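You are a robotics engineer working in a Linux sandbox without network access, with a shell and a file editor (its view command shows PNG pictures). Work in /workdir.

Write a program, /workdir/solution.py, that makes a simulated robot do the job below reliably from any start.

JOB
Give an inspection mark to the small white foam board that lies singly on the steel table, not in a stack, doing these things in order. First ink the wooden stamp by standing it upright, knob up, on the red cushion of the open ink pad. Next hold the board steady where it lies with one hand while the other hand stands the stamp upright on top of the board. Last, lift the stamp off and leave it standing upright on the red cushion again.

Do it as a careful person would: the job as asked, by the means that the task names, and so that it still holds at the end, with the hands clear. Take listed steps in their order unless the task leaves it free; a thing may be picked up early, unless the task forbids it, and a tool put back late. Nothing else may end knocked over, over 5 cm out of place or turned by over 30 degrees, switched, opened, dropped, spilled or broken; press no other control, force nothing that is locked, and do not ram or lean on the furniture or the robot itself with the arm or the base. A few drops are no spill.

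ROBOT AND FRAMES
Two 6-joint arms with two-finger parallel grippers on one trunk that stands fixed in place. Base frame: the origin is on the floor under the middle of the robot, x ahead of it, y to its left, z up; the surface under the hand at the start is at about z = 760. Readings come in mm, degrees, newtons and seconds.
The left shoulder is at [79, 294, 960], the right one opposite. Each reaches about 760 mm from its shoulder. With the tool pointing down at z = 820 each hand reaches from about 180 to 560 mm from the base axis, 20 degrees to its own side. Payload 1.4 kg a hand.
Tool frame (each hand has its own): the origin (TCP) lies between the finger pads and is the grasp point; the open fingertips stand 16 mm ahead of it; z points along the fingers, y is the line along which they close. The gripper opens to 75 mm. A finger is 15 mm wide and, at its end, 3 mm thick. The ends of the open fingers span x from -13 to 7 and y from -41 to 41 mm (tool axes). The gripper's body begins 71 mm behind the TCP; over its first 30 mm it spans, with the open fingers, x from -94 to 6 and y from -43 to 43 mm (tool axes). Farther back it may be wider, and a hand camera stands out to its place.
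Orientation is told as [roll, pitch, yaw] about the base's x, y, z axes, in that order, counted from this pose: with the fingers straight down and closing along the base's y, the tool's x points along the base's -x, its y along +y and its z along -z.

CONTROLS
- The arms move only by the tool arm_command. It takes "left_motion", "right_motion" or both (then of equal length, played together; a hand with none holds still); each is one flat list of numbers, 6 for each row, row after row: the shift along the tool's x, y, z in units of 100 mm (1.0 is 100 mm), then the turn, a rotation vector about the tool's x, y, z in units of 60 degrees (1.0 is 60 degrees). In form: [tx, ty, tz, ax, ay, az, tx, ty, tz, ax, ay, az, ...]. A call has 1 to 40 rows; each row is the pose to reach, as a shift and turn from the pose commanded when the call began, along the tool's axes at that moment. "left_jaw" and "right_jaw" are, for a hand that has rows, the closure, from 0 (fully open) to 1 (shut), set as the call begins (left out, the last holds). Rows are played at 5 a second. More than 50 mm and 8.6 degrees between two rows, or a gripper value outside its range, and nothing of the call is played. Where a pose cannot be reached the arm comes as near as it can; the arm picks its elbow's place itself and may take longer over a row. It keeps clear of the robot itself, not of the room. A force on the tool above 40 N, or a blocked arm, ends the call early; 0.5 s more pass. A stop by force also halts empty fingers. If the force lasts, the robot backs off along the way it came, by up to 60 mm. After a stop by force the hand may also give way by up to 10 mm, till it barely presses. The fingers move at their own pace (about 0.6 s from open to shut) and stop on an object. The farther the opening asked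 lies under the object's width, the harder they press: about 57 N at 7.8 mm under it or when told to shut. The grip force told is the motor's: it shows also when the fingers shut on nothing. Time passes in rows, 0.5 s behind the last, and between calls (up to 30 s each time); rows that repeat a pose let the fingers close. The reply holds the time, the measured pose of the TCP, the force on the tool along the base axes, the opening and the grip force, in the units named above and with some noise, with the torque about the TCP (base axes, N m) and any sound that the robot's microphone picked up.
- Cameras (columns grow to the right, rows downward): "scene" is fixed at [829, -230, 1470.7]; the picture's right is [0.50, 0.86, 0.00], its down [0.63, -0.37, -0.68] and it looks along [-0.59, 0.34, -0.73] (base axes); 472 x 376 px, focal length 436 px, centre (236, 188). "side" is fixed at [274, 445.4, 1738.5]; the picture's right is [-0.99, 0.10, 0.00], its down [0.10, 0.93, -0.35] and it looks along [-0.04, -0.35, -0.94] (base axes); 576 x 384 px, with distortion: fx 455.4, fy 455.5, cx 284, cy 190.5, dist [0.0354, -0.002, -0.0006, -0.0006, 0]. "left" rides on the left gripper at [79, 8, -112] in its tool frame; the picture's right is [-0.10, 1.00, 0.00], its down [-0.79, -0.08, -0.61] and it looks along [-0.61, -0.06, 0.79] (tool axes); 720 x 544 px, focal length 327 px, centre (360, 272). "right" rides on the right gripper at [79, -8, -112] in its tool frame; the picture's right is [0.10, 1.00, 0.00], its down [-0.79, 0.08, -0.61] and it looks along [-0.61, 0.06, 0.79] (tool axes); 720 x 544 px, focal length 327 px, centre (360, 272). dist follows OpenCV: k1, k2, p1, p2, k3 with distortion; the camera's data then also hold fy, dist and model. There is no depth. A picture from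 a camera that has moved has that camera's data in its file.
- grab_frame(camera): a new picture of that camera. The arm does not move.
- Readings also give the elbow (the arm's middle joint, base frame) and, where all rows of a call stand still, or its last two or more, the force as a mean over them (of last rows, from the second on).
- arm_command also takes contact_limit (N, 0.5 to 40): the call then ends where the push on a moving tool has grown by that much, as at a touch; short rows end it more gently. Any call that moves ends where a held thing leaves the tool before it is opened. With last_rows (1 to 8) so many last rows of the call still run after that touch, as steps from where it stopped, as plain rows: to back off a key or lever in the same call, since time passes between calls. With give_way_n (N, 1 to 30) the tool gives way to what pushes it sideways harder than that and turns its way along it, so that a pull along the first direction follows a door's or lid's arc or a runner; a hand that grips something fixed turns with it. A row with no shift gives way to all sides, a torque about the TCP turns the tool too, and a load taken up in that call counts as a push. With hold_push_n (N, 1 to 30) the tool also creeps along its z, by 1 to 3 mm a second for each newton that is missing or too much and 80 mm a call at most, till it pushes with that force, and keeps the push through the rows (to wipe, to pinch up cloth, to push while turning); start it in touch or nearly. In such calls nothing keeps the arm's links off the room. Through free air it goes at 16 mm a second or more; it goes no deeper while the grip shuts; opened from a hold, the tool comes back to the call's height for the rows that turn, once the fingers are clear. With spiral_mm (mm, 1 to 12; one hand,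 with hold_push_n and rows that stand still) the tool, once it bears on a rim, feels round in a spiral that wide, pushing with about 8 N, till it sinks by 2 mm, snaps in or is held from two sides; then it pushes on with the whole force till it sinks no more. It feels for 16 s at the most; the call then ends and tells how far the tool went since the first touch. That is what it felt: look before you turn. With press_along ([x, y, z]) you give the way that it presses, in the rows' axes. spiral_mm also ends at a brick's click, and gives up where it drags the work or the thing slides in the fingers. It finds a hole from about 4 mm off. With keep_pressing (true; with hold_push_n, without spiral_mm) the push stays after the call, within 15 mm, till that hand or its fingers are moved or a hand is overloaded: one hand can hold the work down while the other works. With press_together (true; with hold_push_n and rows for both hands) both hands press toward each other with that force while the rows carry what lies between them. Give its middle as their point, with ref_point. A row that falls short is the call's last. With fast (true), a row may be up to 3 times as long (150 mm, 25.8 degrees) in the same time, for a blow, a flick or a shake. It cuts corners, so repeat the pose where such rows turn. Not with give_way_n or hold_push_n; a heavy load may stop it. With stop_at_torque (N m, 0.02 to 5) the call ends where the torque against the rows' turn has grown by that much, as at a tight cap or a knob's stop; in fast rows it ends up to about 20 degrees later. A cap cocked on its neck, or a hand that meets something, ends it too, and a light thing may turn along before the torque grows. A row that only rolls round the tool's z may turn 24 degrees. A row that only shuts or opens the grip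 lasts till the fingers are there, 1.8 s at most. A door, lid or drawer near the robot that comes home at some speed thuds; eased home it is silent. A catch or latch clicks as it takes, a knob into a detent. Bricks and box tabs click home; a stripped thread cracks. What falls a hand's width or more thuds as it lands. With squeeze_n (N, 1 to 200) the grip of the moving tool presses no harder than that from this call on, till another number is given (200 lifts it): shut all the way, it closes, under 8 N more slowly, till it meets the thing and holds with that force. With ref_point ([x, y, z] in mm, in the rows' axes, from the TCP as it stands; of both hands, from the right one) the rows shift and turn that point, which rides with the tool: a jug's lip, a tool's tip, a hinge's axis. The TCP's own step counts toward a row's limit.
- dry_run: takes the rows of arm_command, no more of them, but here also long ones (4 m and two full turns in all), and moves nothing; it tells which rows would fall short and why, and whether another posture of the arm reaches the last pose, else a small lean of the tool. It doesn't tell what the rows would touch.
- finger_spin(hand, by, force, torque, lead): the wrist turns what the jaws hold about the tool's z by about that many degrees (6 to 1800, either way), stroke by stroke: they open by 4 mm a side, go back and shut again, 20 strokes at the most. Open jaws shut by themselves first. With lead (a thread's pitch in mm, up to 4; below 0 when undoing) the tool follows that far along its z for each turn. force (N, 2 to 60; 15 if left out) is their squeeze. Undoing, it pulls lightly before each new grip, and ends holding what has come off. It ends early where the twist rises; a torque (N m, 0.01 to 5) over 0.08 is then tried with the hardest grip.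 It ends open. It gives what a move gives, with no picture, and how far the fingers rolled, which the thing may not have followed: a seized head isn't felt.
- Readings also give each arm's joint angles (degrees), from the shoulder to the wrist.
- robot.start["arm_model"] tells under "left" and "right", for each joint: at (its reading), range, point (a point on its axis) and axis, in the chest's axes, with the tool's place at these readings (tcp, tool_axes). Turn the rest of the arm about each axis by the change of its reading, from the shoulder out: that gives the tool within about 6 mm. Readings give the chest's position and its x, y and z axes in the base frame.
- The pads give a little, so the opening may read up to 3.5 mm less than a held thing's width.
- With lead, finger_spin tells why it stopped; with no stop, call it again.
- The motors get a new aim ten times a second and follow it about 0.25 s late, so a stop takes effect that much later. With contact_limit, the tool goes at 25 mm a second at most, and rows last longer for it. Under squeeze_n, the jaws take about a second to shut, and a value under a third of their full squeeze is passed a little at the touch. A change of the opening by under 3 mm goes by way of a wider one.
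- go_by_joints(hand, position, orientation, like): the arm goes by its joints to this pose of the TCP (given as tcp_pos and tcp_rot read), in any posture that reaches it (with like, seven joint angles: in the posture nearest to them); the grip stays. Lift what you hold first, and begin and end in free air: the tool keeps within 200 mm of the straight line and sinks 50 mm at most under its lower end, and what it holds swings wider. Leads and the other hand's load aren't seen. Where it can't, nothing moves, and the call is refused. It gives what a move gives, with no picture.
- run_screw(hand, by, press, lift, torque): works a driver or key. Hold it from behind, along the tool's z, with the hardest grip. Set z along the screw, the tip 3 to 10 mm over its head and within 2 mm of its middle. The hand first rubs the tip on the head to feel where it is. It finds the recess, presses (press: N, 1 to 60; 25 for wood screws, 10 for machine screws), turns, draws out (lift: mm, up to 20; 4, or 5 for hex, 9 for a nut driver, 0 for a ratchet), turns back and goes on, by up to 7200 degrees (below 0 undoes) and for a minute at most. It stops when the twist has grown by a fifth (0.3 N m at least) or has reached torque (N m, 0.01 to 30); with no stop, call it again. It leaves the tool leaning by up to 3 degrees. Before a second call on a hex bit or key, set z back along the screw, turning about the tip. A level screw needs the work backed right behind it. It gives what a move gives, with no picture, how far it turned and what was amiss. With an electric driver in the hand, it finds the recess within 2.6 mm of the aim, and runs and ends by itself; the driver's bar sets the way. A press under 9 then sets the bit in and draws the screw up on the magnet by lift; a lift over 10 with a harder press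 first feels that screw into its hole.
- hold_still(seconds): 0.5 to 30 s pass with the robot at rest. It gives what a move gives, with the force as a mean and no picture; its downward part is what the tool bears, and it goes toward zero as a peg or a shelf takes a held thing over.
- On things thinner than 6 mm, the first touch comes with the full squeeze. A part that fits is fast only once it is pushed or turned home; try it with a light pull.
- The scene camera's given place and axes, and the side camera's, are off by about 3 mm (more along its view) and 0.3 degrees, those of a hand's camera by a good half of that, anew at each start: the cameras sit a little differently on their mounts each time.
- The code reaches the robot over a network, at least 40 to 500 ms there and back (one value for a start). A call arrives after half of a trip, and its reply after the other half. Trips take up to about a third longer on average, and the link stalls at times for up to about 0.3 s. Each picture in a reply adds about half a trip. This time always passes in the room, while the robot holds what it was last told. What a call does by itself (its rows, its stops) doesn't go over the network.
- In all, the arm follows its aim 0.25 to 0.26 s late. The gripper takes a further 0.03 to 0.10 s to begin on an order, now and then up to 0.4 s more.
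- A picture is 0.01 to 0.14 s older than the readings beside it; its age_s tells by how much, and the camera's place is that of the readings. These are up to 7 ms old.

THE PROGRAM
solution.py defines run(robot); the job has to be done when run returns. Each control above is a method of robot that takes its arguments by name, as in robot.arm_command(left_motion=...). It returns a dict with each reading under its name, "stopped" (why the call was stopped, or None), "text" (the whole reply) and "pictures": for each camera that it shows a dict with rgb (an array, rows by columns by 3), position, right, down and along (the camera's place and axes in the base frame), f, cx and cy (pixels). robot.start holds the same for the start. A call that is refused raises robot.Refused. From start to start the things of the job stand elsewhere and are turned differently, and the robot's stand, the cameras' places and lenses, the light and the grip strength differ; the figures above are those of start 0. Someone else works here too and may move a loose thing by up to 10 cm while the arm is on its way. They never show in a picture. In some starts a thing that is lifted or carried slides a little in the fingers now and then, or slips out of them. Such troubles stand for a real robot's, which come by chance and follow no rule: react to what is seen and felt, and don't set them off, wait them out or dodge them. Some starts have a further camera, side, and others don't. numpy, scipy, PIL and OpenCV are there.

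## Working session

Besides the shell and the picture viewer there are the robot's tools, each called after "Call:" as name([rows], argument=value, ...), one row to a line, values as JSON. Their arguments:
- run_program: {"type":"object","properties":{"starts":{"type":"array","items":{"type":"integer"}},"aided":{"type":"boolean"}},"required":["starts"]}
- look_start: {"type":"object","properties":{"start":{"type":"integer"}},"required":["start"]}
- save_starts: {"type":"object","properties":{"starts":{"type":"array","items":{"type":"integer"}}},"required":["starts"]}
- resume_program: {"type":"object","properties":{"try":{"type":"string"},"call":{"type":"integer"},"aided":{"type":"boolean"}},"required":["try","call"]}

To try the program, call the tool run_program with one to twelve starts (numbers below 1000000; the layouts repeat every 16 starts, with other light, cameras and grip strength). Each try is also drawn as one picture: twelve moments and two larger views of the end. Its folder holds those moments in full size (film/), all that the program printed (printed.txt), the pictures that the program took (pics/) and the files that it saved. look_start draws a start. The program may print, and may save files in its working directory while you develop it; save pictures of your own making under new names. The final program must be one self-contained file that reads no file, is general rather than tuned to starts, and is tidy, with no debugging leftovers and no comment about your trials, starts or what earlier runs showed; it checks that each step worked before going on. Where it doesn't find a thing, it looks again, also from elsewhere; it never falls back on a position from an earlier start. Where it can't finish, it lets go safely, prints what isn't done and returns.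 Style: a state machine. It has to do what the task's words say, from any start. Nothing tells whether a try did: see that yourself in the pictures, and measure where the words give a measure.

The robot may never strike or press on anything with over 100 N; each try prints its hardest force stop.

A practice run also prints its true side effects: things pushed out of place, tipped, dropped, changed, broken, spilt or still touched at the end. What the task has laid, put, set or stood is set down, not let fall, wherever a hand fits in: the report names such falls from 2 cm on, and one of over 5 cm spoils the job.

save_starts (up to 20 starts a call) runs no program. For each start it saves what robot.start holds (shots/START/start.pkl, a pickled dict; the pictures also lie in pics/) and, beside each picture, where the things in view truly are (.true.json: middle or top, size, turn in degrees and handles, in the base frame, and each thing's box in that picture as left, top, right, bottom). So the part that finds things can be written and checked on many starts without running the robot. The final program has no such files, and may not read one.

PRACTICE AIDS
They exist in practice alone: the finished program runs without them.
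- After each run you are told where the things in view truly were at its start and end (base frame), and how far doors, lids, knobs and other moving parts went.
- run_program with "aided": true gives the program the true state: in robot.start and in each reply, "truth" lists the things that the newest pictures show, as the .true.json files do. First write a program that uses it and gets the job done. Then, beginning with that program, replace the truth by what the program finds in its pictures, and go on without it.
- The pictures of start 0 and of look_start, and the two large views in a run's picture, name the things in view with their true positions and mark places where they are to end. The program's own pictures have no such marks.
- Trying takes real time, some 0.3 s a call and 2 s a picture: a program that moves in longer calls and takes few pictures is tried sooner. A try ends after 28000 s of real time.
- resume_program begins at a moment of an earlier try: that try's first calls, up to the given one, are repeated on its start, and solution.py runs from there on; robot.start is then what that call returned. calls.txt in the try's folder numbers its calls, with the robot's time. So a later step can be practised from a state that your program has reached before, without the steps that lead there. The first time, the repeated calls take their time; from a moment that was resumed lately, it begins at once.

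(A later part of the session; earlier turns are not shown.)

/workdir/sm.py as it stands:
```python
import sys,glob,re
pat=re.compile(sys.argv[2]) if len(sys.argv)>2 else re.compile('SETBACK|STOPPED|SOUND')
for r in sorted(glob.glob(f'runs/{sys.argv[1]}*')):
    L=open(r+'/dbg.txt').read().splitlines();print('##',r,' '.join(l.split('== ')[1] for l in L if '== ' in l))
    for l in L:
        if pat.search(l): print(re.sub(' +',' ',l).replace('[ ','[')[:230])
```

Call:
run_program(starts=[16,7,8,9,10,11,12,13,14,15], aided=true)

```text
start 16: the program ran to its end; ended at 165 s after 87 calls; force stops 0; side effects: none; picture: runs/013_start16/film.png
truly, at the start (base frame, mm): inspection stamp middle [221.0, -30.0, 798.0], turned 1.0 degrees; ink pad top [307.0, 349.0, 774.0], turned -102.0 degrees; white foam block middle [443.0, -60.0, 777.0], turned 117.0 degrees; ink pad middle [342.0, 342.0, 768.0], turned -102.0 degrees; count key middle [439.0, -208.0, 797.0], slid to -0.0 (shut 0.0, open 5.0); zero key middle [439.0, -247.0, 797.0], slid to -0.0 (shut 0.0, open 5.0); tally counter middle [455.0, -225.0, 783.0], turned -90.0 degrees; second hooked bottom flap middle [493.0, 458.0, 789.0], turned to 3.7 degrees (shut 90.0, open 0.0); second hooked bottom flap middle [480.0, 456.0, 773.0], turned to 2.5 degrees (shut 90.0, open 0.0); second hooked bottom flap middle [491.0, 460.0, 786.0], turned to 3.5 degrees (shut 90.0, open 0.0); second hooked bottom flap middle [509.0, 457.0, 791.0], turned to 2.5 degrees (shut 90.0, open 0.0); second hooked bottom flap middle [490.0, 462.0, 783.0], turned to 2.7 degrees (shut 90.0, open 0.0); second hooked bottom flap middle [523.0, 453.0, 798.0], turned to 3.6 degrees (shut 90.0, open 0.0); second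 hooked bottom flap middle [489.0, 463.0, 779.0], turned to 2.5 degrees (shut 90.0, open 0.0); second hooked bottom flap middle [488.0, 465.0, 776.0], turned to 2.3 degrees (shut 90.0, open 0.0); second hooked bottom flap middle [520.0, 461.0, 795.0], turned to 3.2 degrees (shut 90.0, open 0.0)
truly, at the end (base frame, mm): inspection stamp middle [307.0, 349.0, 812.0], turned 79.0 degrees; ink pad top [307.0, 350.0, 774.0], turned -102.0 degrees; white foam block middle [474.0, 20.0, 777.0], turned 115.0 degrees; ink pad middle [342.0, 342.0, 768.0], turned -102.0 degrees; check scale tare button middle [446.0, -461.0, 779.0], slid to -0.0 (shut 0.0, open 2.0); zero key middle [439.0, -247.0, 797.0], slid to -0.0 (shut 0.0, open 5.0); second hooked bottom flap middle [493.0, 458.0, 789.0], turned to 3.7 degrees (shut 90.0, open 0.0); second hooked bottom flap middle [491.0, 460.0, 786.0], turned to 3.5 degrees (shut 90.0, open 0.0); second hooked bottom flap middle [480.0, 456.0, 773.0], turned to 2.5 degrees (shut 90.0, open 0.0); bottom tongue flap middle [489.0, 480.0, 791.0], turned to -3.5 degrees (shut 90.0, open 0.0); bottom tongue flap middle [487.0, 481.0, 788.0], turned to -3.8 degrees (shut 90.0, open 0.0); second hooked bottom flap middle [490.0, 462.0, 783.0], turned to 2.7 degrees (shut 90.0, open 0.0); bottom tongue flap middle [486.0, 483.0, 785.0], turned to -3.2 degrees (shut 90.0, open 0.0); bottom tongue flap middle [478.0, 478.0, 775.0], turned to -2.6 degrees (shut 90.0, open 0.0); second hooked bottom flap middle [489.0, 463.0, 779.0], turned to 2.5 degrees (shut 90.0, open 0.0); second hooked bottom flap middle [482.0, 458.0, 770.0], turned to 2.2 degrees (shut 90.0, open 0.0)
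truly, parts that move: count key slides from 0 (shut) to 5 (open) mm: -0 at the start, -0 to -0 on the way, -0 at the end; zero key slides from 0 (shut) to 5 (open) mm: -0 at the start, -0 to -0 on the way, -0 at the end; second hooked bottom flap turns from 90 (shut) to 0 (open) degrees: 3.7 at the start, 3.7 to 3.7 on the way, 3.7 at the end; second hooked bottom flap turns from 90 (shut) to 0 (open) degrees: 2.5 at the start, 2.5 to 2.5 on the way, 2.5 at the end; second hooked bottom flap turns from 90 (shut) to 0 (open) degrees: 3.5 at the start, 3.5 to 3.5 on the way, 3.5 at the end; second hooked bottom flap turns from 90 (shut) to 0 (open) degrees: 2.5 at the start, 2.5 to 2.5 on the way, 2.5 at the end; second hooked bottom flap turns from 90 (shut) to 0 (open) degrees: 2.7 at the start, 2.7 to 2.7 on the way, 2.7 at the end; second hooked bottom flap turns from 90 (shut) to 0 (open) degrees: 3.6 at the start, 3.6 to 3.6 on the way, 3.6 at the end
The board is marked, and the stamp stands on its cushion.

start 7: the program ran to its end; ended at 180 s after 88 calls; force stops 0; side effects: none; picture: runs/013_start7/film.png
truly, at the start (base frame, mm): inspection stamp middle [251.0, -32.0, 798.0], turned -93.0 degrees; ink pad top [381.0, 232.0, 774.0], turned -11.0 degrees; white foam block middle [368.0, 63.0, 777.0], turned -75.0 degrees; zero key middle [439.0, -297.0, 797.0], slid to -0.0 (shut 0.0, open 5.0); ink pad middle [388.0, 268.0, 768.0], turned -11.0 degrees; count key middle [439.0, -258.0, 797.0], slid to -0.0 (shut 0.0, open 5.0); tally counter middle [455.0, -275.0, 783.0], turned -90.0 degrees; gold label sticker middle [445.0, -595.0, 760.0], turned -90.0 degrees; check scale middle [535.0, -460.0, 769.0], turned -93.0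 degrees; second hooked bottom flap middle [493.0, 408.0, 789.0], turned to 3.7 degrees (shut 90.0, open 0.0); gold label sticker middle [485.0, -595.0, 760.0], turned -90.0 degrees; second hooked bottom flap middle [491.0, 410.0, 786.0], turned to 3.5 degrees (shut 90.0, open 0.0); second hooked bottom flap middle [480.0, 406.0, 773.0], turned to 2.5 degrees (shut 90.0, open 0.0); gold label sticker middle [445.0, -635.0, 760.0], turned -90.0 degrees; second hooked bottom flap middle [490.0, 412.0, 783.0], turned to 2.7 degrees (shut 90.0, open 0.0); second hooked bottom flap middle [509.0, 407.0, 791.0], turned to 2.5 degrees (shut 90.0, open 0.0)
truly, at the end (base frame, mm): inspection stamp middle [382.0, 235.0, 812.0], turned -10.0 degrees; ink pad top [383.0, 232.0, 774.0], turned -11.0 degrees; white foam block middle [358.0, -24.0, 777.0], turned -76.0 degrees; zero key middle [439.0, -297.0, 797.0], slid to -0.0 (shut 0.0, open 5.0); count key middle [439.0, -258.0, 797.0], slid to -0.0 (shut 0.0, open 5.0); ink pad middle [390.0, 268.0, 768.0], turned -11.0 degrees; bottom tongue flap middle [489.0, 430.0, 791.0], turned to -3.5 degrees (shut 90.0, open 0.0); bottom tongue flap middle [487.0, 431.0, 788.0], turned to -3.8 degrees (shut 90.0, open 0.0); second hooked bottom flap middle [493.0, 408.0, 789.0], turned to 3.7 degrees (shut 90.0, open 0.0); bottom tongue flap middle [486.0, 433.0, 785.0], turned to -3.2 degrees (shut 90.0, open 0.0); second hooked bottom flap middle [491.0, 410.0, 786.0], turned to 3.5 degrees (shut 90.0, open 0.0); bottom tongue flap middle [478.0, 428.0, 775.0], turned to -2.6 degrees (shut 90.0, open 0.0); second hooked bottom flap middle [480.0, 406.0, 773.0], turned to 2.5 degrees (shut 90.0, open 0.0); check scale tare button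 middle [446.0, -511.0, 779.0], slid to -0.0 (shut 0.0, open 2.0); second hooked bottom flap middle [490.0, 412.0, 783.0], turned to 2.7 degrees (shut 90.0, open 0.0); bottom tongue flap middle [485.0, 435.0, 781.0], turned to -2.5 degrees (shut 90.0, open 0.0)
truly, parts that move: zero key slides from 0 (shut) to 5 (open) mm: -0 at the start, -0 to -0 on the way, -0 at the end; count key slides from 0 (shut) to 5 (open) mm: -0 at the start, -0 to -0 on the way, -0 at the end; second hooked bottom flap turns from 90 (shut) to 0 (open) degrees: 3.7 at the start, 3.7 to 3.7 on the way, 3.7 at the end; second hooked bottom flap turns from 90 (shut) to 0 (open) degrees: 3.5 at the start, 3.5 to 3.5 on the way, 3.5 at the end; second hooked bottom flap turns from 90 (shut) to 0 (open) degrees: 2.5 at the start, 2.5 to 2.5 on the way, 2.5 at the end; second hooked bottom flap turns from 90 (shut) to 0 (open) degrees: 2.7 at the start, 2.7 to 2.7 on the way, 2.7 at the end; second hooked bottom flap turns from 90 (shut) to 0 (open) degrees: 2.5 at the start, 2.5 to 2.5 on the way, 2.5 at the end; bottom tongue flap turns from 90 (shut) to 0 (open) degrees: -3.5 at the start, -3.5 to -3.5 on the way, -3.5 at the end
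The board is marked, and the stamp stands on its cushion.

start 8: the program ran to its end; ended at 182 s after 76 calls; force stops 0; side effects: none; picture: runs/013_start8/film.png
truly, at the start (base frame, mm): inspection stamp middle [339.0, -83.0, 798.0], turned -145.0 degrees; ink pad top [348.0, 233.0, 774.0], turned 155.0 degrees; white foam block middle [449.0, 26.0, 777.0], turned 171.0 degrees; ink pad middle [333.0, 200.0, 768.0], turned 155.0 degrees; second hooked bottom flap middle [530.0, 406.0, 773.0], turned to 2.5 degrees (shut 90.0, open 0.0); second hooked bottom flap middle [543.0, 408.0, 789.0], turned to 3.7 degrees (shut 90.0, open 0.0); second hooked bottom flap middle [541.0, 410.0, 786.0], turned to 3.5 degrees (shut 90.0, open 0.0); second hooked bottom flap middle [532.0, 408.0, 770.0], turned to 2.2 degrees (shut 90.0, open 0.0); second hooked bottom flap middle [540.0, 412.0, 783.0], turned to 2.7 degrees (shut 90.0, open 0.0); second hooked bottom flap middle [539.0, 413.0, 779.0], turned to 2.5 degrees (shut 90.0, open 0.0); second hooked bottom flap middle [534.0, 410.0, 767.0], turned to 2.0 degrees (shut 90.0, open 0.0); second hooked bottom flap middle [559.0, 407.0, 791.0], turned to 2.5 degrees (shut 90.0, open 0.0); second hooked bottom flap middle [538.0, 415.0, 776.0], turned to 2.3 degrees (shut 90.0, open 0.0); bottom tongue flap middle [539.0, 430.0, 791.0], turned to -3.5 degrees (shut 90.0, open 0.0); bottom tongue flap middle [528.0, 428.0, 775.0], turned to -2.6 degrees (shut 90.0, open 0.0); bottom tongue flap middle [537.0, 431.0, 788.0], turned to -3.8 degrees (shut 90.0, open 0.0)
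truly, at the end (base frame, mm): inspection stamp middle [346.0, 233.0, 812.0], turned -24.0 degrees; ink pad top [348.0, 233.0, 774.0], turned 155.0 degrees; white foam block middle [445.0, 27.0, 777.0], turned 171.0 degrees; ink pad middle [333.0, 200.0, 768.0], turned 155.0 degrees; zero key middle [489.0, -297.0, 797.0], slid to -0.0 (shut 0.0, open 5.0); count key middle [489.0, -258.0, 797.0], slid to -0.0 (shut 0.0, open 5.0); bottom tongue flap middle [539.0, 430.0, 791.0], turned to -3.5 degrees (shut 90.0, open 0.0); bottom tongue flap middle [537.0, 431.0, 788.0], turned to -3.8 degrees (shut 90.0, open 0.0); bottom tongue flap middle [528.0, 428.0, 775.0], turned to -2.6 degrees (shut 90.0, open 0.0); second hooked bottom flap middle [530.0, 406.0, 773.0], turned to 2.5 degrees (shut 90.0, open 0.0); bottom tongue flap middle [536.0, 433.0, 785.0], turned to -3.2 degrees (shut 90.0, open 0.0); second hooked bottom flap middle [543.0, 408.0, 789.0], turned to 3.7 degrees (shut 90.0, open 0.0); second hooked bottom flap middle [541.0, 410.0, 786.0], turned to 3.5 degrees (shut 90.0, open 0.0); bottom tongue flap middle [535.0, 435.0, 781.0], turned to -2.5 degrees (shut 90.0, open 0.0); second hooked bottom flap middle [540.0, 412.0, 783.0], turned to 2.7 degrees (shut 90.0, open 0.0); bottom tongue flap middle [534.0, 436.0, 778.0], turned to -2.3 degrees (shut 90.0, open 0.0)
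truly, parts that move: second hooked bottom flap turns from 90 (shut) to 0 (open) degrees: 2.5 at the start, 2.5 to 2.5 on the way, 2.5 at the end; second hooked bottom flap turns from 90 (shut) to 0 (open) degrees: 3.7 at the start, 3.7 to 3.7 on the way, 3.7 at the end; second hooked bottom flap turns from 90 (shut) to 0 (open) degrees: 3.5 at the start, 3.5 to 3.5 on the way, 3.5 at the end; second hooked bottom flap turns from 90 (shut) to 0 (open) degrees: 2.2 at the start, 2.2 to 2.2 on the way, 2.2 at the end; second hooked bottom flap turns from 90 (shut) to 0 (open) degrees: 2.7 at the start, 2.7 to 2.7 on the way, 2.7 at the end; second hooked bottom flap turns from 90 (shut) to 0 (open) degrees: 2.5 at the start, 2.5 to 2.5 on the way, 2.5 at the end; second hooked bottom flap turns from 90 (shut) to 0 (open) degrees: 2 at the start, 2 to 2 on the way, 2 at the end; second hooked bottom flap turns from 90 (shut) to 0 (open) degrees: 2.5 at the start, 2.5 to 2.5 on the way, 2.5 at the end
The board is marked, and the stamp stands on its cushion.

start 9: the program ran to its end; ended at 156 s after 78 calls; force stops 0; side effects: none; picture: runs/013_start9/film.png
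truly, at the start (base frame, mm): inspection stamp middle [269.0, -109.0, 798.0], turned -159.0 degrees; ink pad top [321.0, 32.0, 774.0], turned 26.0 degrees; white foam block middle [536.0, -35.0, 777.0], turned 147.0 degrees; ink pad middle [305.0, 65.0, 768.0], turned 26.0 degrees; count key middle [489.0, -308.0, 797.0], slid to -0.0 (shut 0.0, open 5.0); zero key middle [489.0, -347.0, 797.0], slid to -0.0 (shut 0.0, open 5.0); tally counter middle [505.0, -325.0, 783.0], turned -90.0 degrees; second hooked bottom flap middle [530.0, 356.0, 773.0], turned to 2.5 degrees (shut 90.0, open 0.0); second hooked bottom flap middle [543.0, 358.0, 789.0], turned to 3.7 degrees (shut 90.0, open 0.0); second hooked bottom flap middle [541.0, 360.0, 786.0], turned to 3.5 degrees (shut 90.0, open 0.0); second hooked bottom flap middle [532.0, 358.0, 770.0], turned to 2.2 degrees (shut 90.0, open 0.0); second hooked bottom flap middle [540.0, 362.0, 783.0], turned to 2.7 degrees (shut 90.0, open 0.0); second hooked bottom flap middle [539.0, 363.0, 779.0], turned to 2.5 degrees (shut 90.0, open 0.0); second hooked bottom flap middle [534.0, 360.0, 767.0], turned to 2.0 degrees (shut 90.0, open 0.0); second hooked bottom flap middle [538.0, 365.0, 776.0], turned to 2.3 degrees (shut 90.0, open 0.0); second hooked bottom flap middle [559.0, 357.0, 791.0], turned to 2.5 degrees (shut 90.0, open 0.0)
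truly, at the end (base frame, mm): inspection stamp middle [319.0, 33.0, 812.0], turned -154.0 degrees; ink pad top [321.0, 33.0, 774.0], turned 26.0 degrees; white foam block middle [539.0, -33.0, 777.0], turned 149.0 degrees; zero key middle [489.0, -347.0, 797.0], slid to -0.0 (shut 0.0, open 5.0); count key middle [489.0, -308.0, 797.0], slid to -0.0 (shut 0.0, open 5.0); tally counter middle [505.0, -325.0, 783.0], turned -90.0 degrees; bottom tongue flap middle [539.0, 380.0, 791.0], turned to -3.5 degrees (shut 90.0, open 0.0); bottom tongue flap middle [528.0, 378.0, 775.0], turned to -2.6 degrees (shut 90.0, open 0.0); second hooked bottom flap middle [530.0, 356.0, 773.0], turned to 2.5 degrees (shut 90.0, open 0.0); second hooked bottom flap middle [543.0, 358.0, 789.0], turned to 3.7 degrees (shut 90.0, open 0.0); second hooked bottom flap middle [541.0, 360.0, 786.0], turned to 3.5 degrees (shut 90.0, open 0.0); second hooked bottom flap middle [540.0, 362.0, 783.0], turned to 2.7 degrees (shut 90.0, open 0.0); bottom tongue flap middle [552.0, 378.0, 794.0], turned to -3.7 degrees (shut 90.0, open 0.0); second hooked bottom flap middle [538.0, 365.0, 776.0], turned to 2.3 degrees (shut 90.0, open 0.0); check scale tare button middle [496.0, -561.0, 779.0], slid to -0.0 (shut 0.0, open 2.0); bottom tongue flap middle [562.0, 381.0, 797.0], turned to -3.7 degrees (shut 90.0, open 0.0)
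truly, parts that move: count key slides from 0 (shut) to 5 (open) mm: -0 at the start, -0 to -0 on the way, -0 at the end; zero key slides from 0 (shut) to 5 (open) mm: -0 at the start, -0 to -0 on the way, -0 at the end; second hooked bottom flap turns from 90 (shut) to 0 (open) degrees: 2.5 at the start, 2.5 to 2.5 on the way, 2.5 at the end; second hooked bottom flap turns from 90 (shut) to 0 (open) degrees: 3.7 at the start, 3.7 to 3.7 on the way, 3.7 at the end; second hooked bottom flap turns from 90 (shut) to 0 (open) degrees: 3.5 at the start, 3.5 to 3.5 on the way, 3.5 at the end; second hooked bottom flap turns from 90 (shut) to 0 (open) degrees: 2.2 at the start, 2.2 to 2.2 on the way, 2.2 at the end; second hooked bottom flap turns from 90 (shut) to 0 (open) degrees: 2.7 at the start, 2.7 to 2.7 on the way, 2.7 at the end; second hooked bottom flap turns from 90 (shut) to 0 (open) degrees: 2.5 at the start, 2.5 to 2.5 on the way, 2.5 at the end
The board is marked, and the stamp stands on its cushion.

start 10: the program ran to its end; ended at 159 s after 77 calls; force stops 0; side effects: none; picture: runs/013_start10/film.png
truly, at the start (base frame, mm): inspection stamp middle [314.0, -274.0, 798.0], turned 112.0 degrees; ink pad top [380.0, 50.0, 774.0], turned 56.0 degrees; white foam block middle [571.0, 50.0, 777.0], turned -167.0 degrees; ink pad middle [350.0, 71.0, 768.0], turned 56.0 degrees; count key middle [489.0, -258.0, 797.0], slid to -0.0 (shut 0.0, open 5.0); zero key middle [489.0, -297.0, 797.0], slid to -0.0 (shut 0.0, open 5.0); tally counter middle [505.0, -275.0, 783.0], turned -90.0 degrees; check scale tare button middle [496.0, -511.0, 779.0], slid to -0.0 (shut 0.0, open 2.0); check scale middle [585.0, -460.0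, 769.0], turned -93.0 degrees; second hooked bottom flap middle [530.0, 406.0, 773.0], turned to 2.5 degrees (shut 90.0, open 0.0); second hooked bottom flap middle [543.0, 408.0, 789.0], turned to 3.7 degrees (shut 90.0, open 0.0); second hooked bottom flap middle [541.0, 410.0, 786.0], turned to 3.5 degrees (shut 90.0, open 0.0); second hooked bottom flap middle [532.0, 408.0, 770.0], turned to 2.2 degrees (shut 90.0, open 0.0); second hooked bottom flap middle [540.0, 412.0, 783.0], turned to 2.7 degrees (shut 90.0, open 0.0); second hooked bottom flap middle [539.0, 413.0, 779.0], turned to 2.5 degrees (shut 90.0, open 0.0); second hooked bottom flap middle [559.0, 407.0, 791.0], turned to 2.5 degrees (shut 90.0, open 0.0)
truly, at the end (base frame, mm): inspection stamp middle [377.0, 50.0, 812.0], turned -124.0 degrees; ink pad top [380.0, 50.0, 774.0], turned 56.0 degrees; white foam block middle [571.0, 49.0, 777.0], turned -167.0 degrees; zero key middle [489.0, -297.0, 797.0], slid to -0.0 (shut 0.0, open 5.0); count key middle [489.0, -258.0, 797.0], slid to -0.0 (shut 0.0, open 5.0); bottom tongue flap middle [539.0, 430.0, 791.0], turned to -3.5 degrees (shut 90.0, open 0.0); check scale tare button middle [496.0, -511.0, 779.0], slid to -0.0 (shut 0.0, open 2.0); bottom tongue flap middle [528.0, 428.0, 775.0], turned to -2.6 degrees (shut 90.0, open 0.0); second hooked bottom flap middle [530.0, 406.0, 773.0], turned to 2.5 degrees (shut 90.0, open 0.0); tally counter middle [505.0, -275.0, 783.0], turned -90.0 degrees; second hooked bottom flap middle [543.0, 408.0, 789.0], turned to 3.7 degrees (shut 90.0, open 0.0); bottom tongue flap middle [552.0, 428.0, 794.0], turned to -3.7 degrees (shut 90.0, open 0.0); second hooked bottom flap middle [559.0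, 407.0, 791.0], turned to 2.5 degrees (shut 90.0, open 0.0); bottom tongue flap middle [565.0, 424.0, 800.0], turned to -3.5 degrees (shut 90.0, open 0.0); bottom tongue flap middle [562.0, 431.0, 797.0], turned to -3.7 degrees (shut 90.0, open 0.0); second hooked bottom flap middle [573.0, 403.0, 798.0], turned to 3.6 degrees (shut 90.0, open 0.0)
truly, parts that move: count key slides from 0 (shut) to 5 (open) mm: -0 at the start, -0 to -0 on the way, -0 at the end; zero key slides from 0 (shut) to 5 (open) mm: -0 at the start, -0 to -0 on the way, -0 at the end; check scale tare button slides from 0 (shut) to 2 (open) mm: -0 at the start, -0 to -0 on the way, -0 at the end; second hooked bottom flap turns from 90 (shut) to 0 (open) degrees: 2.5 at the start, 2.5 to 2.5 on the way, 2.5 at the end; second hooked bottom flap turns from 90 (shut) to 0 (open) degrees: 3.7 at the start, 3.7 to 3.7 on the way, 3.7 at the end; second hooked bottom flap turns from 90 (shut) to 0 (open) degrees: 3.5 at the start, 3.5 to 3.5 on the way, 3.5 at the end; second hooked bottom flap turns from 90 (shut) to 0 (open) degrees: 2.2 at the start, 2.2 to 2.2 on the way, 2.2 at the end; second hooked bottom flap turns from 90 (shut) to 0 (open) degrees: 2.7 at the start, 2.7 to 2.7 on the way, 2.7 at the end
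The board is marked, and the stamp stands on its cushion.

start 11: the program ran to its end; ended at 202 s after 101 calls; force stops 0; side effects: none; picture: runs/013_start11/film.png
truly, at the start (base frame, mm): inspection stamp middle [434.0, -161.0, 798.0], turned 15.0 degrees; ink pad top [390.0, 252.0, 774.0], turned -38.0 degrees; white foam block middle [421.0, 15.0, 777.0], turned -25.0 degrees; ink pad middle [412.0, 281.0, 768.0], turned -38.0 degrees; check scale tare button middle [496.0, -511.0, 779.0], slid to -0.0 (shut 0.0, open 2.0); zero key middle [489.0, -297.0, 797.0], slid to -0.0 (shut 0.0, open 5.0); count key middle [489.0, -258.0, 797.0], slid to -0.0 (shut 0.0, open 5.0); gold label sticker middle [495.0, -595.0, 760.0], turned -90.0 degrees; tally counter middle [505.0, -275.0, 783.0], turned -90.0 degrees; second hooked bottom flap middle [530.0, 406.0, 773.0], turned to 2.5 degrees (shut 90.0, open 0.0); second hooked bottom flap middle [543.0, 408.0, 789.0], turned to 3.7 degrees (shut 90.0, open 0.0); second hooked bottom flap middle [541.0, 410.0, 786.0], turned to 3.5 degrees (shut 90.0, open 0.0); second hooked bottom flap middle [540.0, 412.0, 783.0], turned to 2.7 degrees (shut 90.0, open 0.0); second hooked bottom flap middle [539.0, 413.0, 779.0], turned to 2.5 degrees (shut 90.0, open 0.0); second hooked bottom flap middle [559.0, 407.0, 791.0], turned to 2.5 degrees (shut 90.0, open 0.0); second hooked bottom flap middle [538.0, 415.0, 776.0], turned to 2.3 degrees (shut 90.0, open 0.0)
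truly, at the end (base frame, mm): inspection stamp middle [392.0, 253.0, 812.0], turned 143.0 degrees; ink pad top [390.0, 252.0, 774.0], turned -38.0 degrees; white foam block middle [425.0, 13.0, 777.0], turned -25.0 degrees; ink pad middle [412.0, 281.0, 768.0], turned -38.0 degrees; zero key middle [489.0, -297.0, 797.0], slid to -0.0 (shut 0.0, open 5.0); count key middle [489.0, -258.0, 797.0], slid to -0.0 (shut 0.0, open 5.0); bottom tongue flap middle [539.0, 430.0, 791.0], turned to -3.5 degrees (shut 90.0, open 0.0); bottom tongue flap middle [537.0, 431.0, 788.0], turned to -3.8 degrees (shut 90.0, open 0.0); bottom tongue flap middle [528.0, 428.0, 775.0], turned to -2.6 degrees (shut 90.0, open 0.0); second hooked bottom flap middle [530.0, 406.0, 773.0], turned to 2.5 degrees (shut 90.0, open 0.0); bottom tongue flap middle [536.0, 433.0, 785.0], turned to -3.2 degrees (shut 90.0, open 0.0); second hooked bottom flap middle [543.0, 408.0, 789.0], turned to 3.7 degrees (shut 90.0, open 0.0); second hooked bottom flap middle [541.0, 410.0, 786.0], turned to 3.5 degrees (shut 90.0, open 0.0); bottom tongue flap middle [535.0, 435.0, 781.0], turned to -2.5 degrees (shut 90.0, open 0.0); second hooked bottom flap middle [540.0, 412.0, 783.0], turned to 2.7 degrees (shut 90.0, open 0.0); bottom tongue flap middle [534.0, 436.0, 778.0], turned to -2.3 degrees (shut 90.0, open 0.0)
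truly, parts that move: check scale tare button slides from 0 (shut) to 2 (open) mm: -0 at the start, -0 to -0 on the way, -0 at the end; zero key slides from 0 (shut) to 5 (open) mm: -0 at the start, -0 to -0 on the way, -0 at the end; count key slides from 0 (shut) to 5 (open) mm: -0 at the start, -0 to -0 on the way, -0 at the end; second hooked bottom flap turns from 90 (shut) to 0 (open) degrees: 2.5 at the start, 2.5 to 2.5 on the way, 2.5 at the end; second hooked bottom flap turns from 90 (shut) to 0 (open) degrees: 3.7 at the start, 3.7 to 3.7 on the way, 3.7 at the end; second hooked bottom flap turns from 90 (shut) to 0 (open) degrees: 3.5 at the start, 3.5 to 3.5 on the way, 3.5 at the end; second hooked bottom flap turns from 90 (shut) to 0 (open) degrees: 2.7 at the start, 2.7 to 2.7 on the way, 2.7 at the end; second hooked bottom flap turns from 90 (shut) to 0 (open) degrees: 2.5 at the start, 2.5 to 2.5 on the way, 2.5 at the end
Could not hold the board: the fingertips do not bear on the board.
The board is marked, and the stamp stands on its cushion.

start 12: the program ran to its end; ended at 181 s after 81 calls; force stops 0; side effects: none; picture: runs/013_start12/film.png
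truly, at the start (base frame, mm): inspection stamp middle [290.0, -143.0, 798.0], turned 156.0 degrees; ink pad top [357.0, 263.0, 774.0], turned -129.0 degrees; white foam block middle [446.0, -55.0, 777.0], turned 139.0 degrees; count key middle [439.0, -308.0, 797.0], slid to -0.0 (shut 0.0, open 5.0); zero key middle [439.0, -347.0, 797.0], slid to -0.0 (shut 0.0, open 5.0); tally counter middle [455.0, -325.0, 783.0], turned -90.0 degrees; ink pad middle [385.0, 240.0, 768.0], turned -129.0 degrees; second hooked bottom flap middle [480.0, 356.0, 773.0], turned to 2.5 degrees (shut 90.0, open 0.0); second hooked bottom flap middle [493.0, 358.0, 789.0], turned to 3.7 degrees (shut 90.0, open 0.0); second hooked bottom flap middle [491.0, 360.0, 786.0], turned to 3.5 degrees (shut 90.0, open 0.0); second hooked bottom flap middle [490.0, 362.0, 783.0], turned to 2.7 degrees (shut 90.0, open 0.0); second hooked bottom flap middle [489.0, 363.0, 779.0], turned to 2.5 degrees (shut 90.0, open 0.0); check scale middle [535.0, -510.0, 769.0], turned -93.0 degrees; second hooked bottom flap middle [509.0, 357.0, 791.0], turned to 2.5 degrees (shut 90.0, open 0.0); second hooked bottom flap middle [488.0, 365.0, 776.0], turned to 2.3 degrees (shut 90.0, open 0.0); second hooked bottom flap middle [523.0, 353.0, 798.0], turned to 3.6 degrees (shut 90.0, open 0.0)
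truly, at the end (base frame, mm): inspection stamp middle [355.0, 265.0, 812.0], turned -130.0 degrees; ink pad top [358.0, 263.0, 774.0], turned -130.0 degrees; white foam block middle [444.0, -53.0, 777.0], turned 138.0 degrees; zero key middle [439.0, -347.0, 797.0], slid to -0.0 (shut 0.0, open 5.0); count key middle [439.0, -308.0, 797.0], slid to -0.0 (shut 0.0, open 5.0); tally counter middle [455.0, -325.0, 783.0], turned -90.0 degrees; bottom tongue flap middle [489.0, 380.0, 791.0], turned to -3.5 degrees (shut 90.0, open 0.0); ink pad middle [386.0, 240.0, 768.0], turned -130.0 degrees; bottom tongue flap middle [487.0, 381.0, 788.0], turned to -3.8 degrees (shut 90.0, open 0.0); bottom tongue flap middle [486.0, 383.0, 785.0], turned to -3.2 degrees (shut 90.0, open 0.0); bottom tongue flap middle [485.0, 385.0, 781.0], turned to -2.5 degrees (shut 90.0, open 0.0); bottom tongue flap middle [478.0, 378.0, 775.0], turned to -2.6 degrees (shut 90.0, open 0.0); bottom tongue flap middle [484.0, 386.0, 778.0], turned to -2.3 degrees (shut 90.0, open 0.0); second hooked bottom flap middle [493.0, 358.0, 789.0], turned to 3.7 degrees (shut 90.0, open 0.0); second hooked bottom flap middle [491.0, 360.0, 786.0], turned to 3.5 degrees (shut 90.0, open 0.0); bottom tongue flap middle [502.0, 378.0, 794.0], turned to -3.7 degrees (shut 90.0, open 0.0)
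truly, parts that move: count key slides from 0 (shut) to 5 (open) mm: -0 at the start, -0 to -0 on the way, -0 at the end; zero key slides from 0 (shut) to 5 (open) mm: -0 at the start, -0 to -0 on the way, -0 at the end; second hooked bottom flap turns from 90 (shut) to 0 (open) degrees: 2.5 at the start, 2.5 to 2.5 on the way, 2.5 at the end; second hooked bottom flap turns from 90 (shut) to 0 (open) degrees: 3.7 at the start, 3.7 to 3.7 on the way, 3.7 at the end; second hooked bottom flap turns from 90 (shut) to 0 (open) degrees: 3.5 at the start, 3.5 to 3.5 on the way, 3.5 at the end; second hooked bottom flap turns from 90 (shut) to 0 (open) degrees: 2.7 at the start, 2.7 to 2.7 on the way, 2.7 at the end; second hooked bottom flap turns from 90 (shut) to 0 (open) degrees: 2.5 at the start, 2.5 to 2.5 on the way, 2.5 at the end; second hooked bottom flap turns from 90 (shut) to 0 (open) degrees: 2.5 at the start, 2.5 to 2.5 on the way, 2.5 at the end
The board is marked, and the stamp stands on its cushion.

start 13: the program ran to its end; ended at 145 s after 79 calls; force stops 0; side effects: none; picture: runs/013_start13/film.png
truly, at the start (base frame, mm): inspection stamp middle [395.0, -15.0, 798.0], turned -92.0 degrees; ink pad top [414.0, 201.0, 774.0], turned -96.0 degrees; white foam block middle [550.0, -4.0, 777.0], turned 140.0 degrees; ink pad middle [450.0, 197.0, 768.0], turned -96.0 degrees; count key middle [489.0, -258.0, 797.0], slid to -0.0 (shut 0.0, open 5.0); zero key middle [489.0, -297.0, 797.0], slid to -0.0 (shut 0.0, open 5.0); tally counter middle [505.0, -275.0, 783.0], turned -90.0 degrees; second hooked bottom flap middle [530.0, 406.0, 773.0], turned to 2.5 degrees (shut 90.0, open 0.0); second hooked bottom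 flap middle [543.0, 408.0, 789.0], turned to 3.7 degrees (shut 90.0, open 0.0); second hooked bottom flap middle [541.0, 410.0, 786.0], turned to 3.5 degrees (shut 90.0, open 0.0); second hooked bottom flap middle [532.0, 408.0, 770.0], turned to 2.2 degrees (shut 90.0, open 0.0); second hooked bottom flap middle [540.0, 412.0, 783.0], turned to 2.7 degrees (shut 90.0, open 0.0); second hooked bottom flap middle [539.0, 413.0, 779.0], turned to 2.5 degrees (shut 90.0, open 0.0); second hooked bottom flap middle [559.0, 407.0, 791.0], turned to 2.5 degrees (shut 90.0, open 0.0); second hooked bottom flap middle [534.0, 410.0, 767.0], turned to 2.0 degrees (shut 90.0, open 0.0); second hooked bottom flap middle [538.0, 415.0, 776.0], turned to 2.3 degrees (shut 90.0, open 0.0)
truly, at the end (base frame, mm): inspection stamp middle [415.0, 200.0, 812.0], turned -95.0 degrees; ink pad top [416.0, 199.0, 774.0], turned -95.0 degrees; white foam block middle [550.0, -2.0, 777.0], turned 140.0 degrees; zero key middle [489.0, -297.0, 797.0], slid to -0.0 (shut 0.0, open 5.0); count key middle [489.0, -258.0, 797.0], slid to -0.0 (shut 0.0, open 5.0); bottom tongue flap middle [539.0, 430.0, 791.0], turned to -3.5 degrees (shut 90.0, open 0.0); bottom tongue flap middle [528.0, 428.0, 775.0], turned to -2.6 degrees (shut 90.0, open 0.0); second hooked bottom flap middle [530.0, 406.0, 773.0], turned to 2.5 degrees (shut 90.0, open 0.0); check scale tare button middle [496.0, -511.0, 779.0], slid to -0.0 (shut 0.0, open 2.0); second hooked bottom flap middle [543.0, 408.0, 789.0], turned to 3.7 degrees (shut 90.0, open 0.0); tally counter middle [505.0, -275.0, 783.0], turned -90.0 degrees; bottom tongue flap middle [552.0, 428.0, 794.0], turned to -3.7 degrees (shut 90.0,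 open 0.0); ink pad middle [452.0, 196.0, 768.0], turned -95.0 degrees; second hooked bottom flap middle [559.0, 407.0, 791.0], turned to 2.5 degrees (shut 90.0, open 0.0); bottom tongue flap middle [565.0, 424.0, 800.0], turned to -3.5 degrees (shut 90.0, open 0.0); second hooked bottom flap middle [573.0, 403.0, 798.0], turned to 3.6 degrees (shut 90.0, open 0.0)
truly, parts that move: count key slides from 0 (shut) to 5 (open) mm: -0 at the start, -0 to -0 on the way, -0 at the end; zero key slides from 0 (shut) to 5 (open) mm: -0 at the start, -0 to -0 on the way, -0 at the end; second hooked bottom flap turns from 90 (shut) to 0 (open) degrees: 2.5 at the start, 2.5 to 2.5 on the way, 2.5 at the end; second hooked bottom flap turns from 90 (shut) to 0 (open) degrees: 3.7 at the start, 3.7 to 3.7 on the way, 3.7 at the end; second hooked bottom flap turns from 90 (shut) to 0 (open) degrees: 3.5 at the start, 3.5 to 3.5 on the way, 3.5 at the end; second hooked bottom flap turns from 90 (shut) to 0 (open) degrees: 2.2 at the start, 2.2 to 2.2 on the way, 2.2 at the end; second hooked bottom flap turns from 90 (shut) to 0 (open) degrees: 2.7 at the start, 2.7 to 2.7 on the way, 2.7 at the end; second hooked bottom flap turns from 90 (shut) to 0 (open) degrees: 2.5 at the start, 2.5 to 2.5 on the way, 2.5 at the end
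The board is marked, and the stamp stands on its cushion.

start 14: the program ran to its end; ended at 289 s after 149 calls; force stops 0; side effects: none; picture: runs/013_start14/film.png
truly, at the start (base frame, mm): inspection stamp middle [387.0, -210.0, 798.0], turned 141.0 degrees; ink pad top [262.0, 211.0, 774.0], turned -78.0 degrees; white foam block middle [531.0, -106.0, 777.0], turned -100.0 degrees; ink pad middle [297.0, 219.0, 768.0], turned -78.0 degrees; count key middle [489.0, -258.0, 797.0], slid to -0.0 (shut 0.0, open 5.0); zero key middle [489.0, -297.0, 797.0], slid to -0.0 (shut 0.0, open 5.0); tally counter middle [505.0, -275.0, 783.0], turned -90.0 degrees; check scale tare button middle [496.0, -511.0, 779.0], slid to -0.0 (shut 0.0, open 2.0); second hooked bottom flap middle [530.0, 406.0, 773.0], turned to 2.5 degrees (shut 90.0, open 0.0); second hooked bottom flap middle [543.0, 408.0, 789.0], turned to 3.7 degrees (shut 90.0, open 0.0); second hooked bottom flap middle [541.0, 410.0, 786.0], turned to 3.5 degrees (shut 90.0, open 0.0); second hooked bottom flap middle [532.0, 408.0, 770.0], turned to 2.2 degrees (shut 90.0, open 0.0); check scale middle [585.0, -460.0, 769.0], turned -93.0 degrees; second hooked bottom flap middle [540.0, 412.0, 783.0], turned to 2.7 degrees (shut 90.0, open 0.0); second hooked bottom flap middle [539.0, 413.0, 779.0], turned to 2.5 degrees (shut 90.0, open 0.0); second hooked bottom flap middle [559.0, 407.0, 791.0], turned to 2.5 degrees (shut 90.0, open 0.0)
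truly, at the end (base frame, mm): inspection stamp middle [266.0, 208.0, 812.0], turned 102.0 degrees; ink pad top [265.0, 209.0, 774.0], turned -78.0 degrees; white foam block middle [532.0, -106.0, 777.0], turned -100.0 degrees; ink pad middle [301.0, 217.0, 768.0], turned -78.0 degrees; zero key middle [489.0, -297.0, 797.0], slid to -0.0 (shut 0.0, open 5.0); count key middle [489.0, -258.0, 797.0], slid to -0.0 (shut 0.0, open 5.0); check scale tare button middle [496.0, -511.0, 779.0], slid to -0.0 (shut 0.0, open 2.0); tally counter middle [505.0, -275.0, 783.0], turned -90.0 degrees; gold label sticker middle [495.0, -595.0, 760.0], turned -90.0 degrees; check scale middle [585.0, -460.0, 769.0], turned -93.0 degrees; gold label sticker middle [535.0, -595.0, 760.0], turned -90.0 degrees; gold label sticker middle [495.0, -635.0, 760.0], turned -90.0 degrees; sticker backing card middle [535.0, -615.0, 760.0], turned -90.0 degrees; gold label sticker middle [535.0, -635.0, 760.0], turned -90.0 degrees; gold label sticker middle [575.0, -595.0, 760.0], turned -90.0 degrees; gold label sticker middle [575.0, -635.0, 760.0], turned -90.0 degrees
truly, parts that move: count key slides from 0 (shut) to 5 (open) mm: -0 at the start, -0 to -0 on the way, -0 at the end; zero key slides from 0 (shut) to 5 (open) mm: -0 at the start, -0 to -0 on the way, -0 at the end; check scale tare button slides from 0 (shut) to 2 (open) mm: -0 at the start, -0 to -0 on the way, -0 at the end; second hooked bottom flap turns from 90 (shut) to 0 (open) degrees: 2.5 at the start, 2.5 to 2.5 on the way, 2.5 at the end; second hooked bottom flap turns from 90 (shut) to 0 (open) degrees: 3.7 at the start, 3.7 to 3.7 on the way, 3.7 at the end; second hooked bottom flap turns from 90 (shut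) to 0 (open) degrees: 3.5 at the start, 3.5 to 3.5 on the way, 3.5 at the end; second hooked bottom flap turns from 90 (shut) to 0 (open) degrees: 2.2 at the start, 2.2 to 2.2 on the way, 2.2 at the end; second hooked bottom flap turns from 90 (shut) to 0 (open) degrees: 2.7 at the start, 2.7 to 2.7 on the way, 2.7 at the end
Could not stand the stamp on the held board: the left hand does not get to its place.
The board is marked, and the stamp stands on its cushion.

start 15: the program ran to its end; ended at 156 s after 79 calls; force stops 0; side effects: none; picture: runs/013_start15/film.png
truly, at the start (base frame, mm): inspection stamp middle [357.0, -186.0, 798.0], turned 89.0 degrees; ink pad top [419.0, 249.0, 774.0], turned 81.0 degrees; white foam block middle [496.0, -132.0, 777.0], turned -104.0 degrees; count key middle [489.0, -258.0, 797.0], slid to -0.0 (shut 0.0, open 5.0); ink pad middle [383.0, 255.0, 768.0], turned 81.0 degrees; zero key middle [489.0, -297.0, 797.0], slid to -0.0 (shut 0.0, open 5.0); tally counter middle [505.0, -275.0, 783.0], turned -90.0 degrees; check scale tare button middle [496.0, -511.0, 779.0], slid to -0.0 (shut 0.0, open 2.0); check scale middle [585.0, -460.0, 769.0], turned -93.0 degrees; second hooked bottom flap middle [530.0, 406.0, 773.0], turned to 2.5 degrees (shut 90.0, open 0.0); second hooked bottom flap middle [543.0, 408.0, 789.0], turned to 3.7 degrees (shut 90.0, open 0.0); second hooked bottom flap middle [541.0, 410.0, 786.0], turned to 3.5 degrees (shut 90.0, open 0.0); second hooked bottom flap middle [532.0, 408.0, 770.0], turned to 2.2 degrees (shut 90.0, open 0.0); second hooked bottom flap middle [540.0, 412.0, 783.0], turned to 2.7 degrees (shut 90.0, open 0.0); second hooked bottom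 flap middle [539.0, 413.0, 779.0], turned to 2.5 degrees (shut 90.0, open 0.0); second hooked bottom flap middle [534.0, 410.0, 767.0], turned to 2.0 degrees (shut 90.0, open 0.0)
truly, at the end (base frame, mm): inspection stamp middle [423.0, 250.0, 812.0], turned 81.0 degrees; ink pad top [421.0, 248.0, 774.0], turned 81.0 degrees; white foam block middle [497.0, -133.0, 777.0], turned -104.0 degrees; ink pad middle [386.0, 254.0, 768.0], turned 81.0 degrees; zero key middle [489.0, -297.0, 797.0], slid to -0.0 (shut 0.0, open 5.0); count key middle [489.0, -258.0, 797.0], slid to -0.0 (shut 0.0, open 5.0); bottom tongue flap middle [539.0, 430.0, 791.0], turned to -3.5 degrees (shut 90.0, open 0.0); bottom tongue flap middle [537.0, 431.0, 788.0], turned to -3.8 degrees (shut 90.0, open 0.0); bottom tongue flap middle [528.0, 428.0, 775.0], turned to -2.6 degrees (shut 90.0, open 0.0); bottom tongue flap middle [536.0, 433.0, 785.0], turned to -3.2 degrees (shut 90.0, open 0.0); check scale tare button middle [496.0, -511.0, 779.0], slid to -0.0 (shut 0.0, open 2.0); second hooked bottom flap middle [530.0, 406.0, 773.0], turned to 2.5 degrees (shut 90.0, open 0.0); second hooked bottom flap middle [543.0, 408.0, 789.0], turned to 3.7 degrees (shut 90.0, open 0.0); second hooked bottom flap middle [541.0, 410.0, 786.0], turned to 3.5 degrees (shut 90.0, open 0.0); bottom tongue flap middle [535.0, 435.0, 781.0], turned to -2.5 degrees (shut 90.0, open 0.0); second hooked bottom flap middle [540.0, 412.0, 783.0], turned to 2.7 degrees (shut 90.0, open 0.0)
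truly, parts that move: count key slides from 0 (shut) to 5 (open) mm: -0 at the start, -0 to -0 on the way, -0 at the end; zero key slides from 0 (shut) to 5 (open) mm: -0 at the start, -0 to -0 on the way, -0 at the end; check scale tare button slides from 0 (shut) to 2 (open) mm: -0 at the start, -0 to -0 on the way, -0 at the end; second hooked bottom flap turns from 90 (shut) to 0 (open) degrees: 2.5 at the start, 2.5 to 2.5 on the way, 2.5 at the end; second hooked bottom flap turns from 90 (shut) to 0 (open) degrees: 3.7 at the start, 3.7 to 3.7 on the way, 3.7 at the end; second hooked bottom flap turns from 90 (shut) to 0 (open) degrees: 3.5 at the start, 3.5 to 3.5 on the way, 3.5 at the end; second hooked bottom flap turns from 90 (shut) to 0 (open) degrees: 2.2 at the start, 2.2 to 2.2 on the way, 2.2 at the end; second hooked bottom flap turns from 90 (shut) to 0 (open) degrees: 2.7 at the start, 2.7 to 2.7 on the way, 2.7 at the end
The board is marked, and the stamp stands on its cushion.
```

```bash
cd /workdir; python sm.py 013 'SETBACK|STOPPED|SOUND|bearing' | cut -c1-130; python sm.py 013_start14 . | sed -n '/== hold/,/SETBACK/p' | head -40
```

```text
## runs/013_start10 survey fetch ink hold mark put_back survey
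[35 t 73] l bearing [-0.03, 0.13, 1.69]
[37 t 77] l bearing [-4.12, 1.38, 7.41]
[48 t 101] l bearing [-1.01, 0.48, 7.39]
[55 t 114] l bearing [-0.94, 0.56, 7.51]
## runs/013_start11 survey fetch ink hold recover survey hold mark put_back survey
[36 t 70] r bearing [0.5, -0.09, 1.4]
[37 t 72] !! SETBACK hold the fingertips do not bear on the board
[53 t 112] r bearing [-0.09, -1.74, 2.11]
[55 t 116] r bearing [-1.83, -2.78, 7.88]
[67 t 141] r bearing [-1.63, -2.38, 7.69]
[77 t 154] r bearing [-1.37, -1.69, 7.37]
## runs/013_start12 survey fetch ink hold mark put_back survey
[35 t 83] r bearing [0.07, -0.1, 1.62]
[37 t 87] r bearing [-0.01, -0.7, 6.86]
[51 t 118] r bearing [-0.66, -0.41, 6.92]
[60 t 133] r bearing [-1.12, -0.48, 6.5]
## runs/013_start13 survey fetch ink hold mark put_back survey
[36 t 68] r bearing [-3.84, -0.88, 1.32]
[38 t 72] r bearing [0.61, -0.62, 7.36]
[49 t 92] r bearing [-0.63, -0.89, 7.35]
[59 t 106] r bearing [-4.05, -1.67, 6.69]
## runs/013_start14 survey fetch ink hold mark recover survey fetch ink hold mark put_back survey
[35 t 66] r bearing [-1.15, -0.39, 1.55]
[37 t 70] r bearing [-0.48, -0.48, 6.54]
[49 t 97] r bearing [-1.15, -0.3, 6.71]
[53 t 102] !! SETBACK mark the left hand does not get to its place
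[104 t 205] r bearing [-1.76, -0.26, 1.46]
[106 t 208] r bearing [-1.01, -0.17, 6.07]
[117 t 232] r bearing [-1.37, 0.05, 6.07]
[127 t 246] r bearing [-1.42, -0.34, 6.16]
## runs/013_start15 survey fetch fetch ink hold mark put_back survey
[36 t 75] r bearing [-2.13, -0.55, 1.01]
[38 t 79] r bearing [-0.01, 0.39, 5.42]
[49 t 102] r bearing [-0.45, -0.21, 5.11]
[58 t 115] r bearing [-3.89, -0.7, 4.58]
## runs/013_start16 survey fetch ink hold hold mark put_back survey
[45 t 93] r bearing [-3.14, -1.67, 0.92]
[47 t 96] r bearing [3.22, 1.06, 5.85]
[58 t 117] r bearing [2.01, 0.72, 5.83]
[66 t 127] r bearing [-2.64, -1.33, 5.39]
## runs/013_start7 survey fetch ink hold hold mark put_back survey
[42 t 94] r bearing [-0.49, 0.22, 1.45]
[44 t 97] r bearing [-0.99, -0.65, 6.31]
[57 t 123] r bearing [-0.82, -0.82, 6.4]
[66 t 137] r bearing [-0.68, -0.56, 6.45]
## runs/013_start8 survey fetch ink hold mark put_back survey
[34 t 91] r bearing [-4.58, -0.55, 1.78]
[36 t 95] r bearing [-3.91, -1.62, 7.33]
[50 t 125] r bearing [-2.65, -0.95, 7.18]
[57 t 137] r bearing [-2.39, -0.86, 6.88]
## runs/013_start9 survey fetch ink hold mark put_back survey
[37 t 78] r bearing [-2.63, -0.8, 2.05]
[39 t 81] r bearing [-3.45, -1.0, 8.25]
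[50 t 104] r bearing [-3.22, -1.14, 8.07]
[57 t 114] r bearing [-2.29, -1.05, 8.46]
[23 t 41] == hold
[24 t 46] r set_opening 75.0 74.7 0.0
[26 t 54] r travel [-1.1 2.7 -1.1 -0.1 0.5 0.1] q [5.0 48.0 58.0 66.0 32.0 -74.0]
[27 t 54] find (27, 'right') board q0.99 [536.6 -111.4 794.1] yaw 80 lean 0.1 err [4.5 -2.7 -3.5 -2.0 0.4 1.1] 0.1s | true [531.0, -106.0, 777.0] yaw -100.0 tilt 0 foot 760.0
[28 t 58] r set_opening 0 0.6 0.1
[30 t 60] find (30, 'right') board q0.91 [535.8 -109.5 794.1] yaw 80 lean 0.0 err [4.9 -3.8 -3.5 -2.2 0.3 0.9] 0.1s | true [531.0, -106.0, 777.0] yaw -100.0 tilt 0 foot 760.0
[33 t 63] r settle [0.5 0.4 0.9 -0.2 -0.1 0.0]
[35 t 66] r bearing [-1.15, -0.39, 1.55]
[37 t 70] r bearing [-0.48, -0.48, 6.54]
[37 t 70] == mark
[38 t 72] l set_opening 62.0 62.2 0.0
[39 t 79] l travel [-0.2 2.2 0.1 0.6 -0.0 0.2] q [24.0 -20.0 147.0 56.0 -51.0 95.0]
[40 t 79] find (40, 'left') stamp q0.98 [259.9 214.0 774.0] yaw 100 lean 0.2 err [-0.6 1.6 -1.0 -1.2 4.7 0.2] 0.2s | true [260.0, 214.0, 812.0] yaw 102.0 tilt 0 foot 774.0
[42 t 81] find (42, 'left') stamp q0.82 [259.6 210.6 774.2] yaw 100 lean 0.0 err [-0.5 3.5 -8.4 -0.8 4.7 0.1] 1.4s | true [260.0, 214.0, 812.0] yaw 102.0 tilt 0 foot 774.0
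[43 t 84] l settle [0.6 0.3 -0.2 -0.1 0.4 0.3]
[44 t 87] l set_opening 0 26.6 34.7
[46 t 89] held (46, 'left') q0.85 [257.4 209.7 794.7] yaw 100 lean 0.3 d [0.4 0.2 0.8 -0.2 -0.1 -0.1] | true [258.0, 213.0, 832.0] yaw 101.0 tilt 0 foot 794.0
[48 t 96] held (48, 'left') q0.86 [534.3 -87.4 816.2] yaw 80 lean 1.3 d [-0.4 -1.8 -1.0 -0.8 0.6 -0.4] | true [539.0, -70.0, 851.0] yaw 82.0 tilt 3 foot 811.0
[48 t 96] foam (48, 'left') True 315 1.0 | true [532.0, -106.0, 771.0] yaw -100.0 tilt 0 foot 754.0
[49 t 97] r bearing [-1.15, -0.3, 6.71]
[53 t 102] !! SETBACK mark the left hand does not get to its place
[90 t 169] == hold
[92 t 182] l travel [1.8 -0.3 2.8 0.2 -0.6 -0.6] q [19.0 -5.0 107.0 67.0 -3.0 6.0]
[93 t 184] r set_opening 75.0 75.2 0.1
[94 t 191] r travel [-1.1 -1.6 -0.6 0.1 0.2 -0.4] q [4.0 47.0 60.0 64.0 31.0 -72.0]
[95 t 191] find (95, 'right') board q1.00 [535.9 -108.6 794.1] yaw 80 lean 0.0 err [4.4 -3.2 -3.7 -2.1 0.4 1.2] 0.1s | true [531.0, -106.0, 777.0] yaw -100.0 tilt 0 foot 760.0
[96 t 196] r set_opening 0 0.0 16.0
[98 t 198] find (98, 'right') board q0.90 [535.6 -108.5 794.1] yaw 80 lean 0.0 err [4.6 -3.2 -3.1 -2.2 0.3 1.2] 0.1s | true [531.0, -106.0, 777.0] yaw -100.0 tilt 0 foot 760.0
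[102 t 202] r settle [-2.5 -0.7 -4.1 -0.2 0.3 -0.1]
[104 t 205] r bearing [-1.76, -0.26, 1.46]
[106 t 208] r bearing [-1.01, -0.17, 6.07]
[106 t 208] == mark
[106 t 208] l set_opening 62.0 62.3 0.1
[107 t 214] l travel [0.4 0.2 0.2 -0.1 0.4 -0.0] q [8.0 -39.0 154.0 41.0 -43.0 60.0]
[108 t 214] find (108, 'left') stamp q0.98 [266.7 213.8 774.1] yaw 101 lean 0.0 err [2.4 7.0 -6.1 -0.3 5.1 1.1] 0.2s | true [262.0, 212.0, 812.0] yaw 102.0 tilt 0 foot 774.0
[110 t 217] find (110, 'left') stamp q0.92 [265.9 210.9 774.1] yaw 101 lean 0.0 err [2.8 8.6 -9.8 -0.1 4.5 1.1] 0.2s | true [262.0, 212.0, 812.0] yaw 102.0 tilt 0 foot 774.0
[111 t 218] l settle [0.5 -1.1 0.5 0.1 0.1 0.1]
[112 t 222] l set_opening 0 26.9 34.9
[114 t 223] held (114, 'left') q0.85 [264.3 209.1 793.1] yaw 101 lean 0.8 d [0.5 -0.5 -0.4 -0.5 -0.8 0.0] | true [260.0, 211.0, 832.0] yaw 102.0 tilt 0 foot 793.0
[116 t 230] held (116, 'left') q0.88 [533.6 -81.7 819.2] yaw 81 lean 1.4 d [0.2 -1.1 -0.4 -1.0 -0.1 -0.3] | true [534.0, -69.0, 857.0] yaw 82.0 tilt 3 foot 817.0
```

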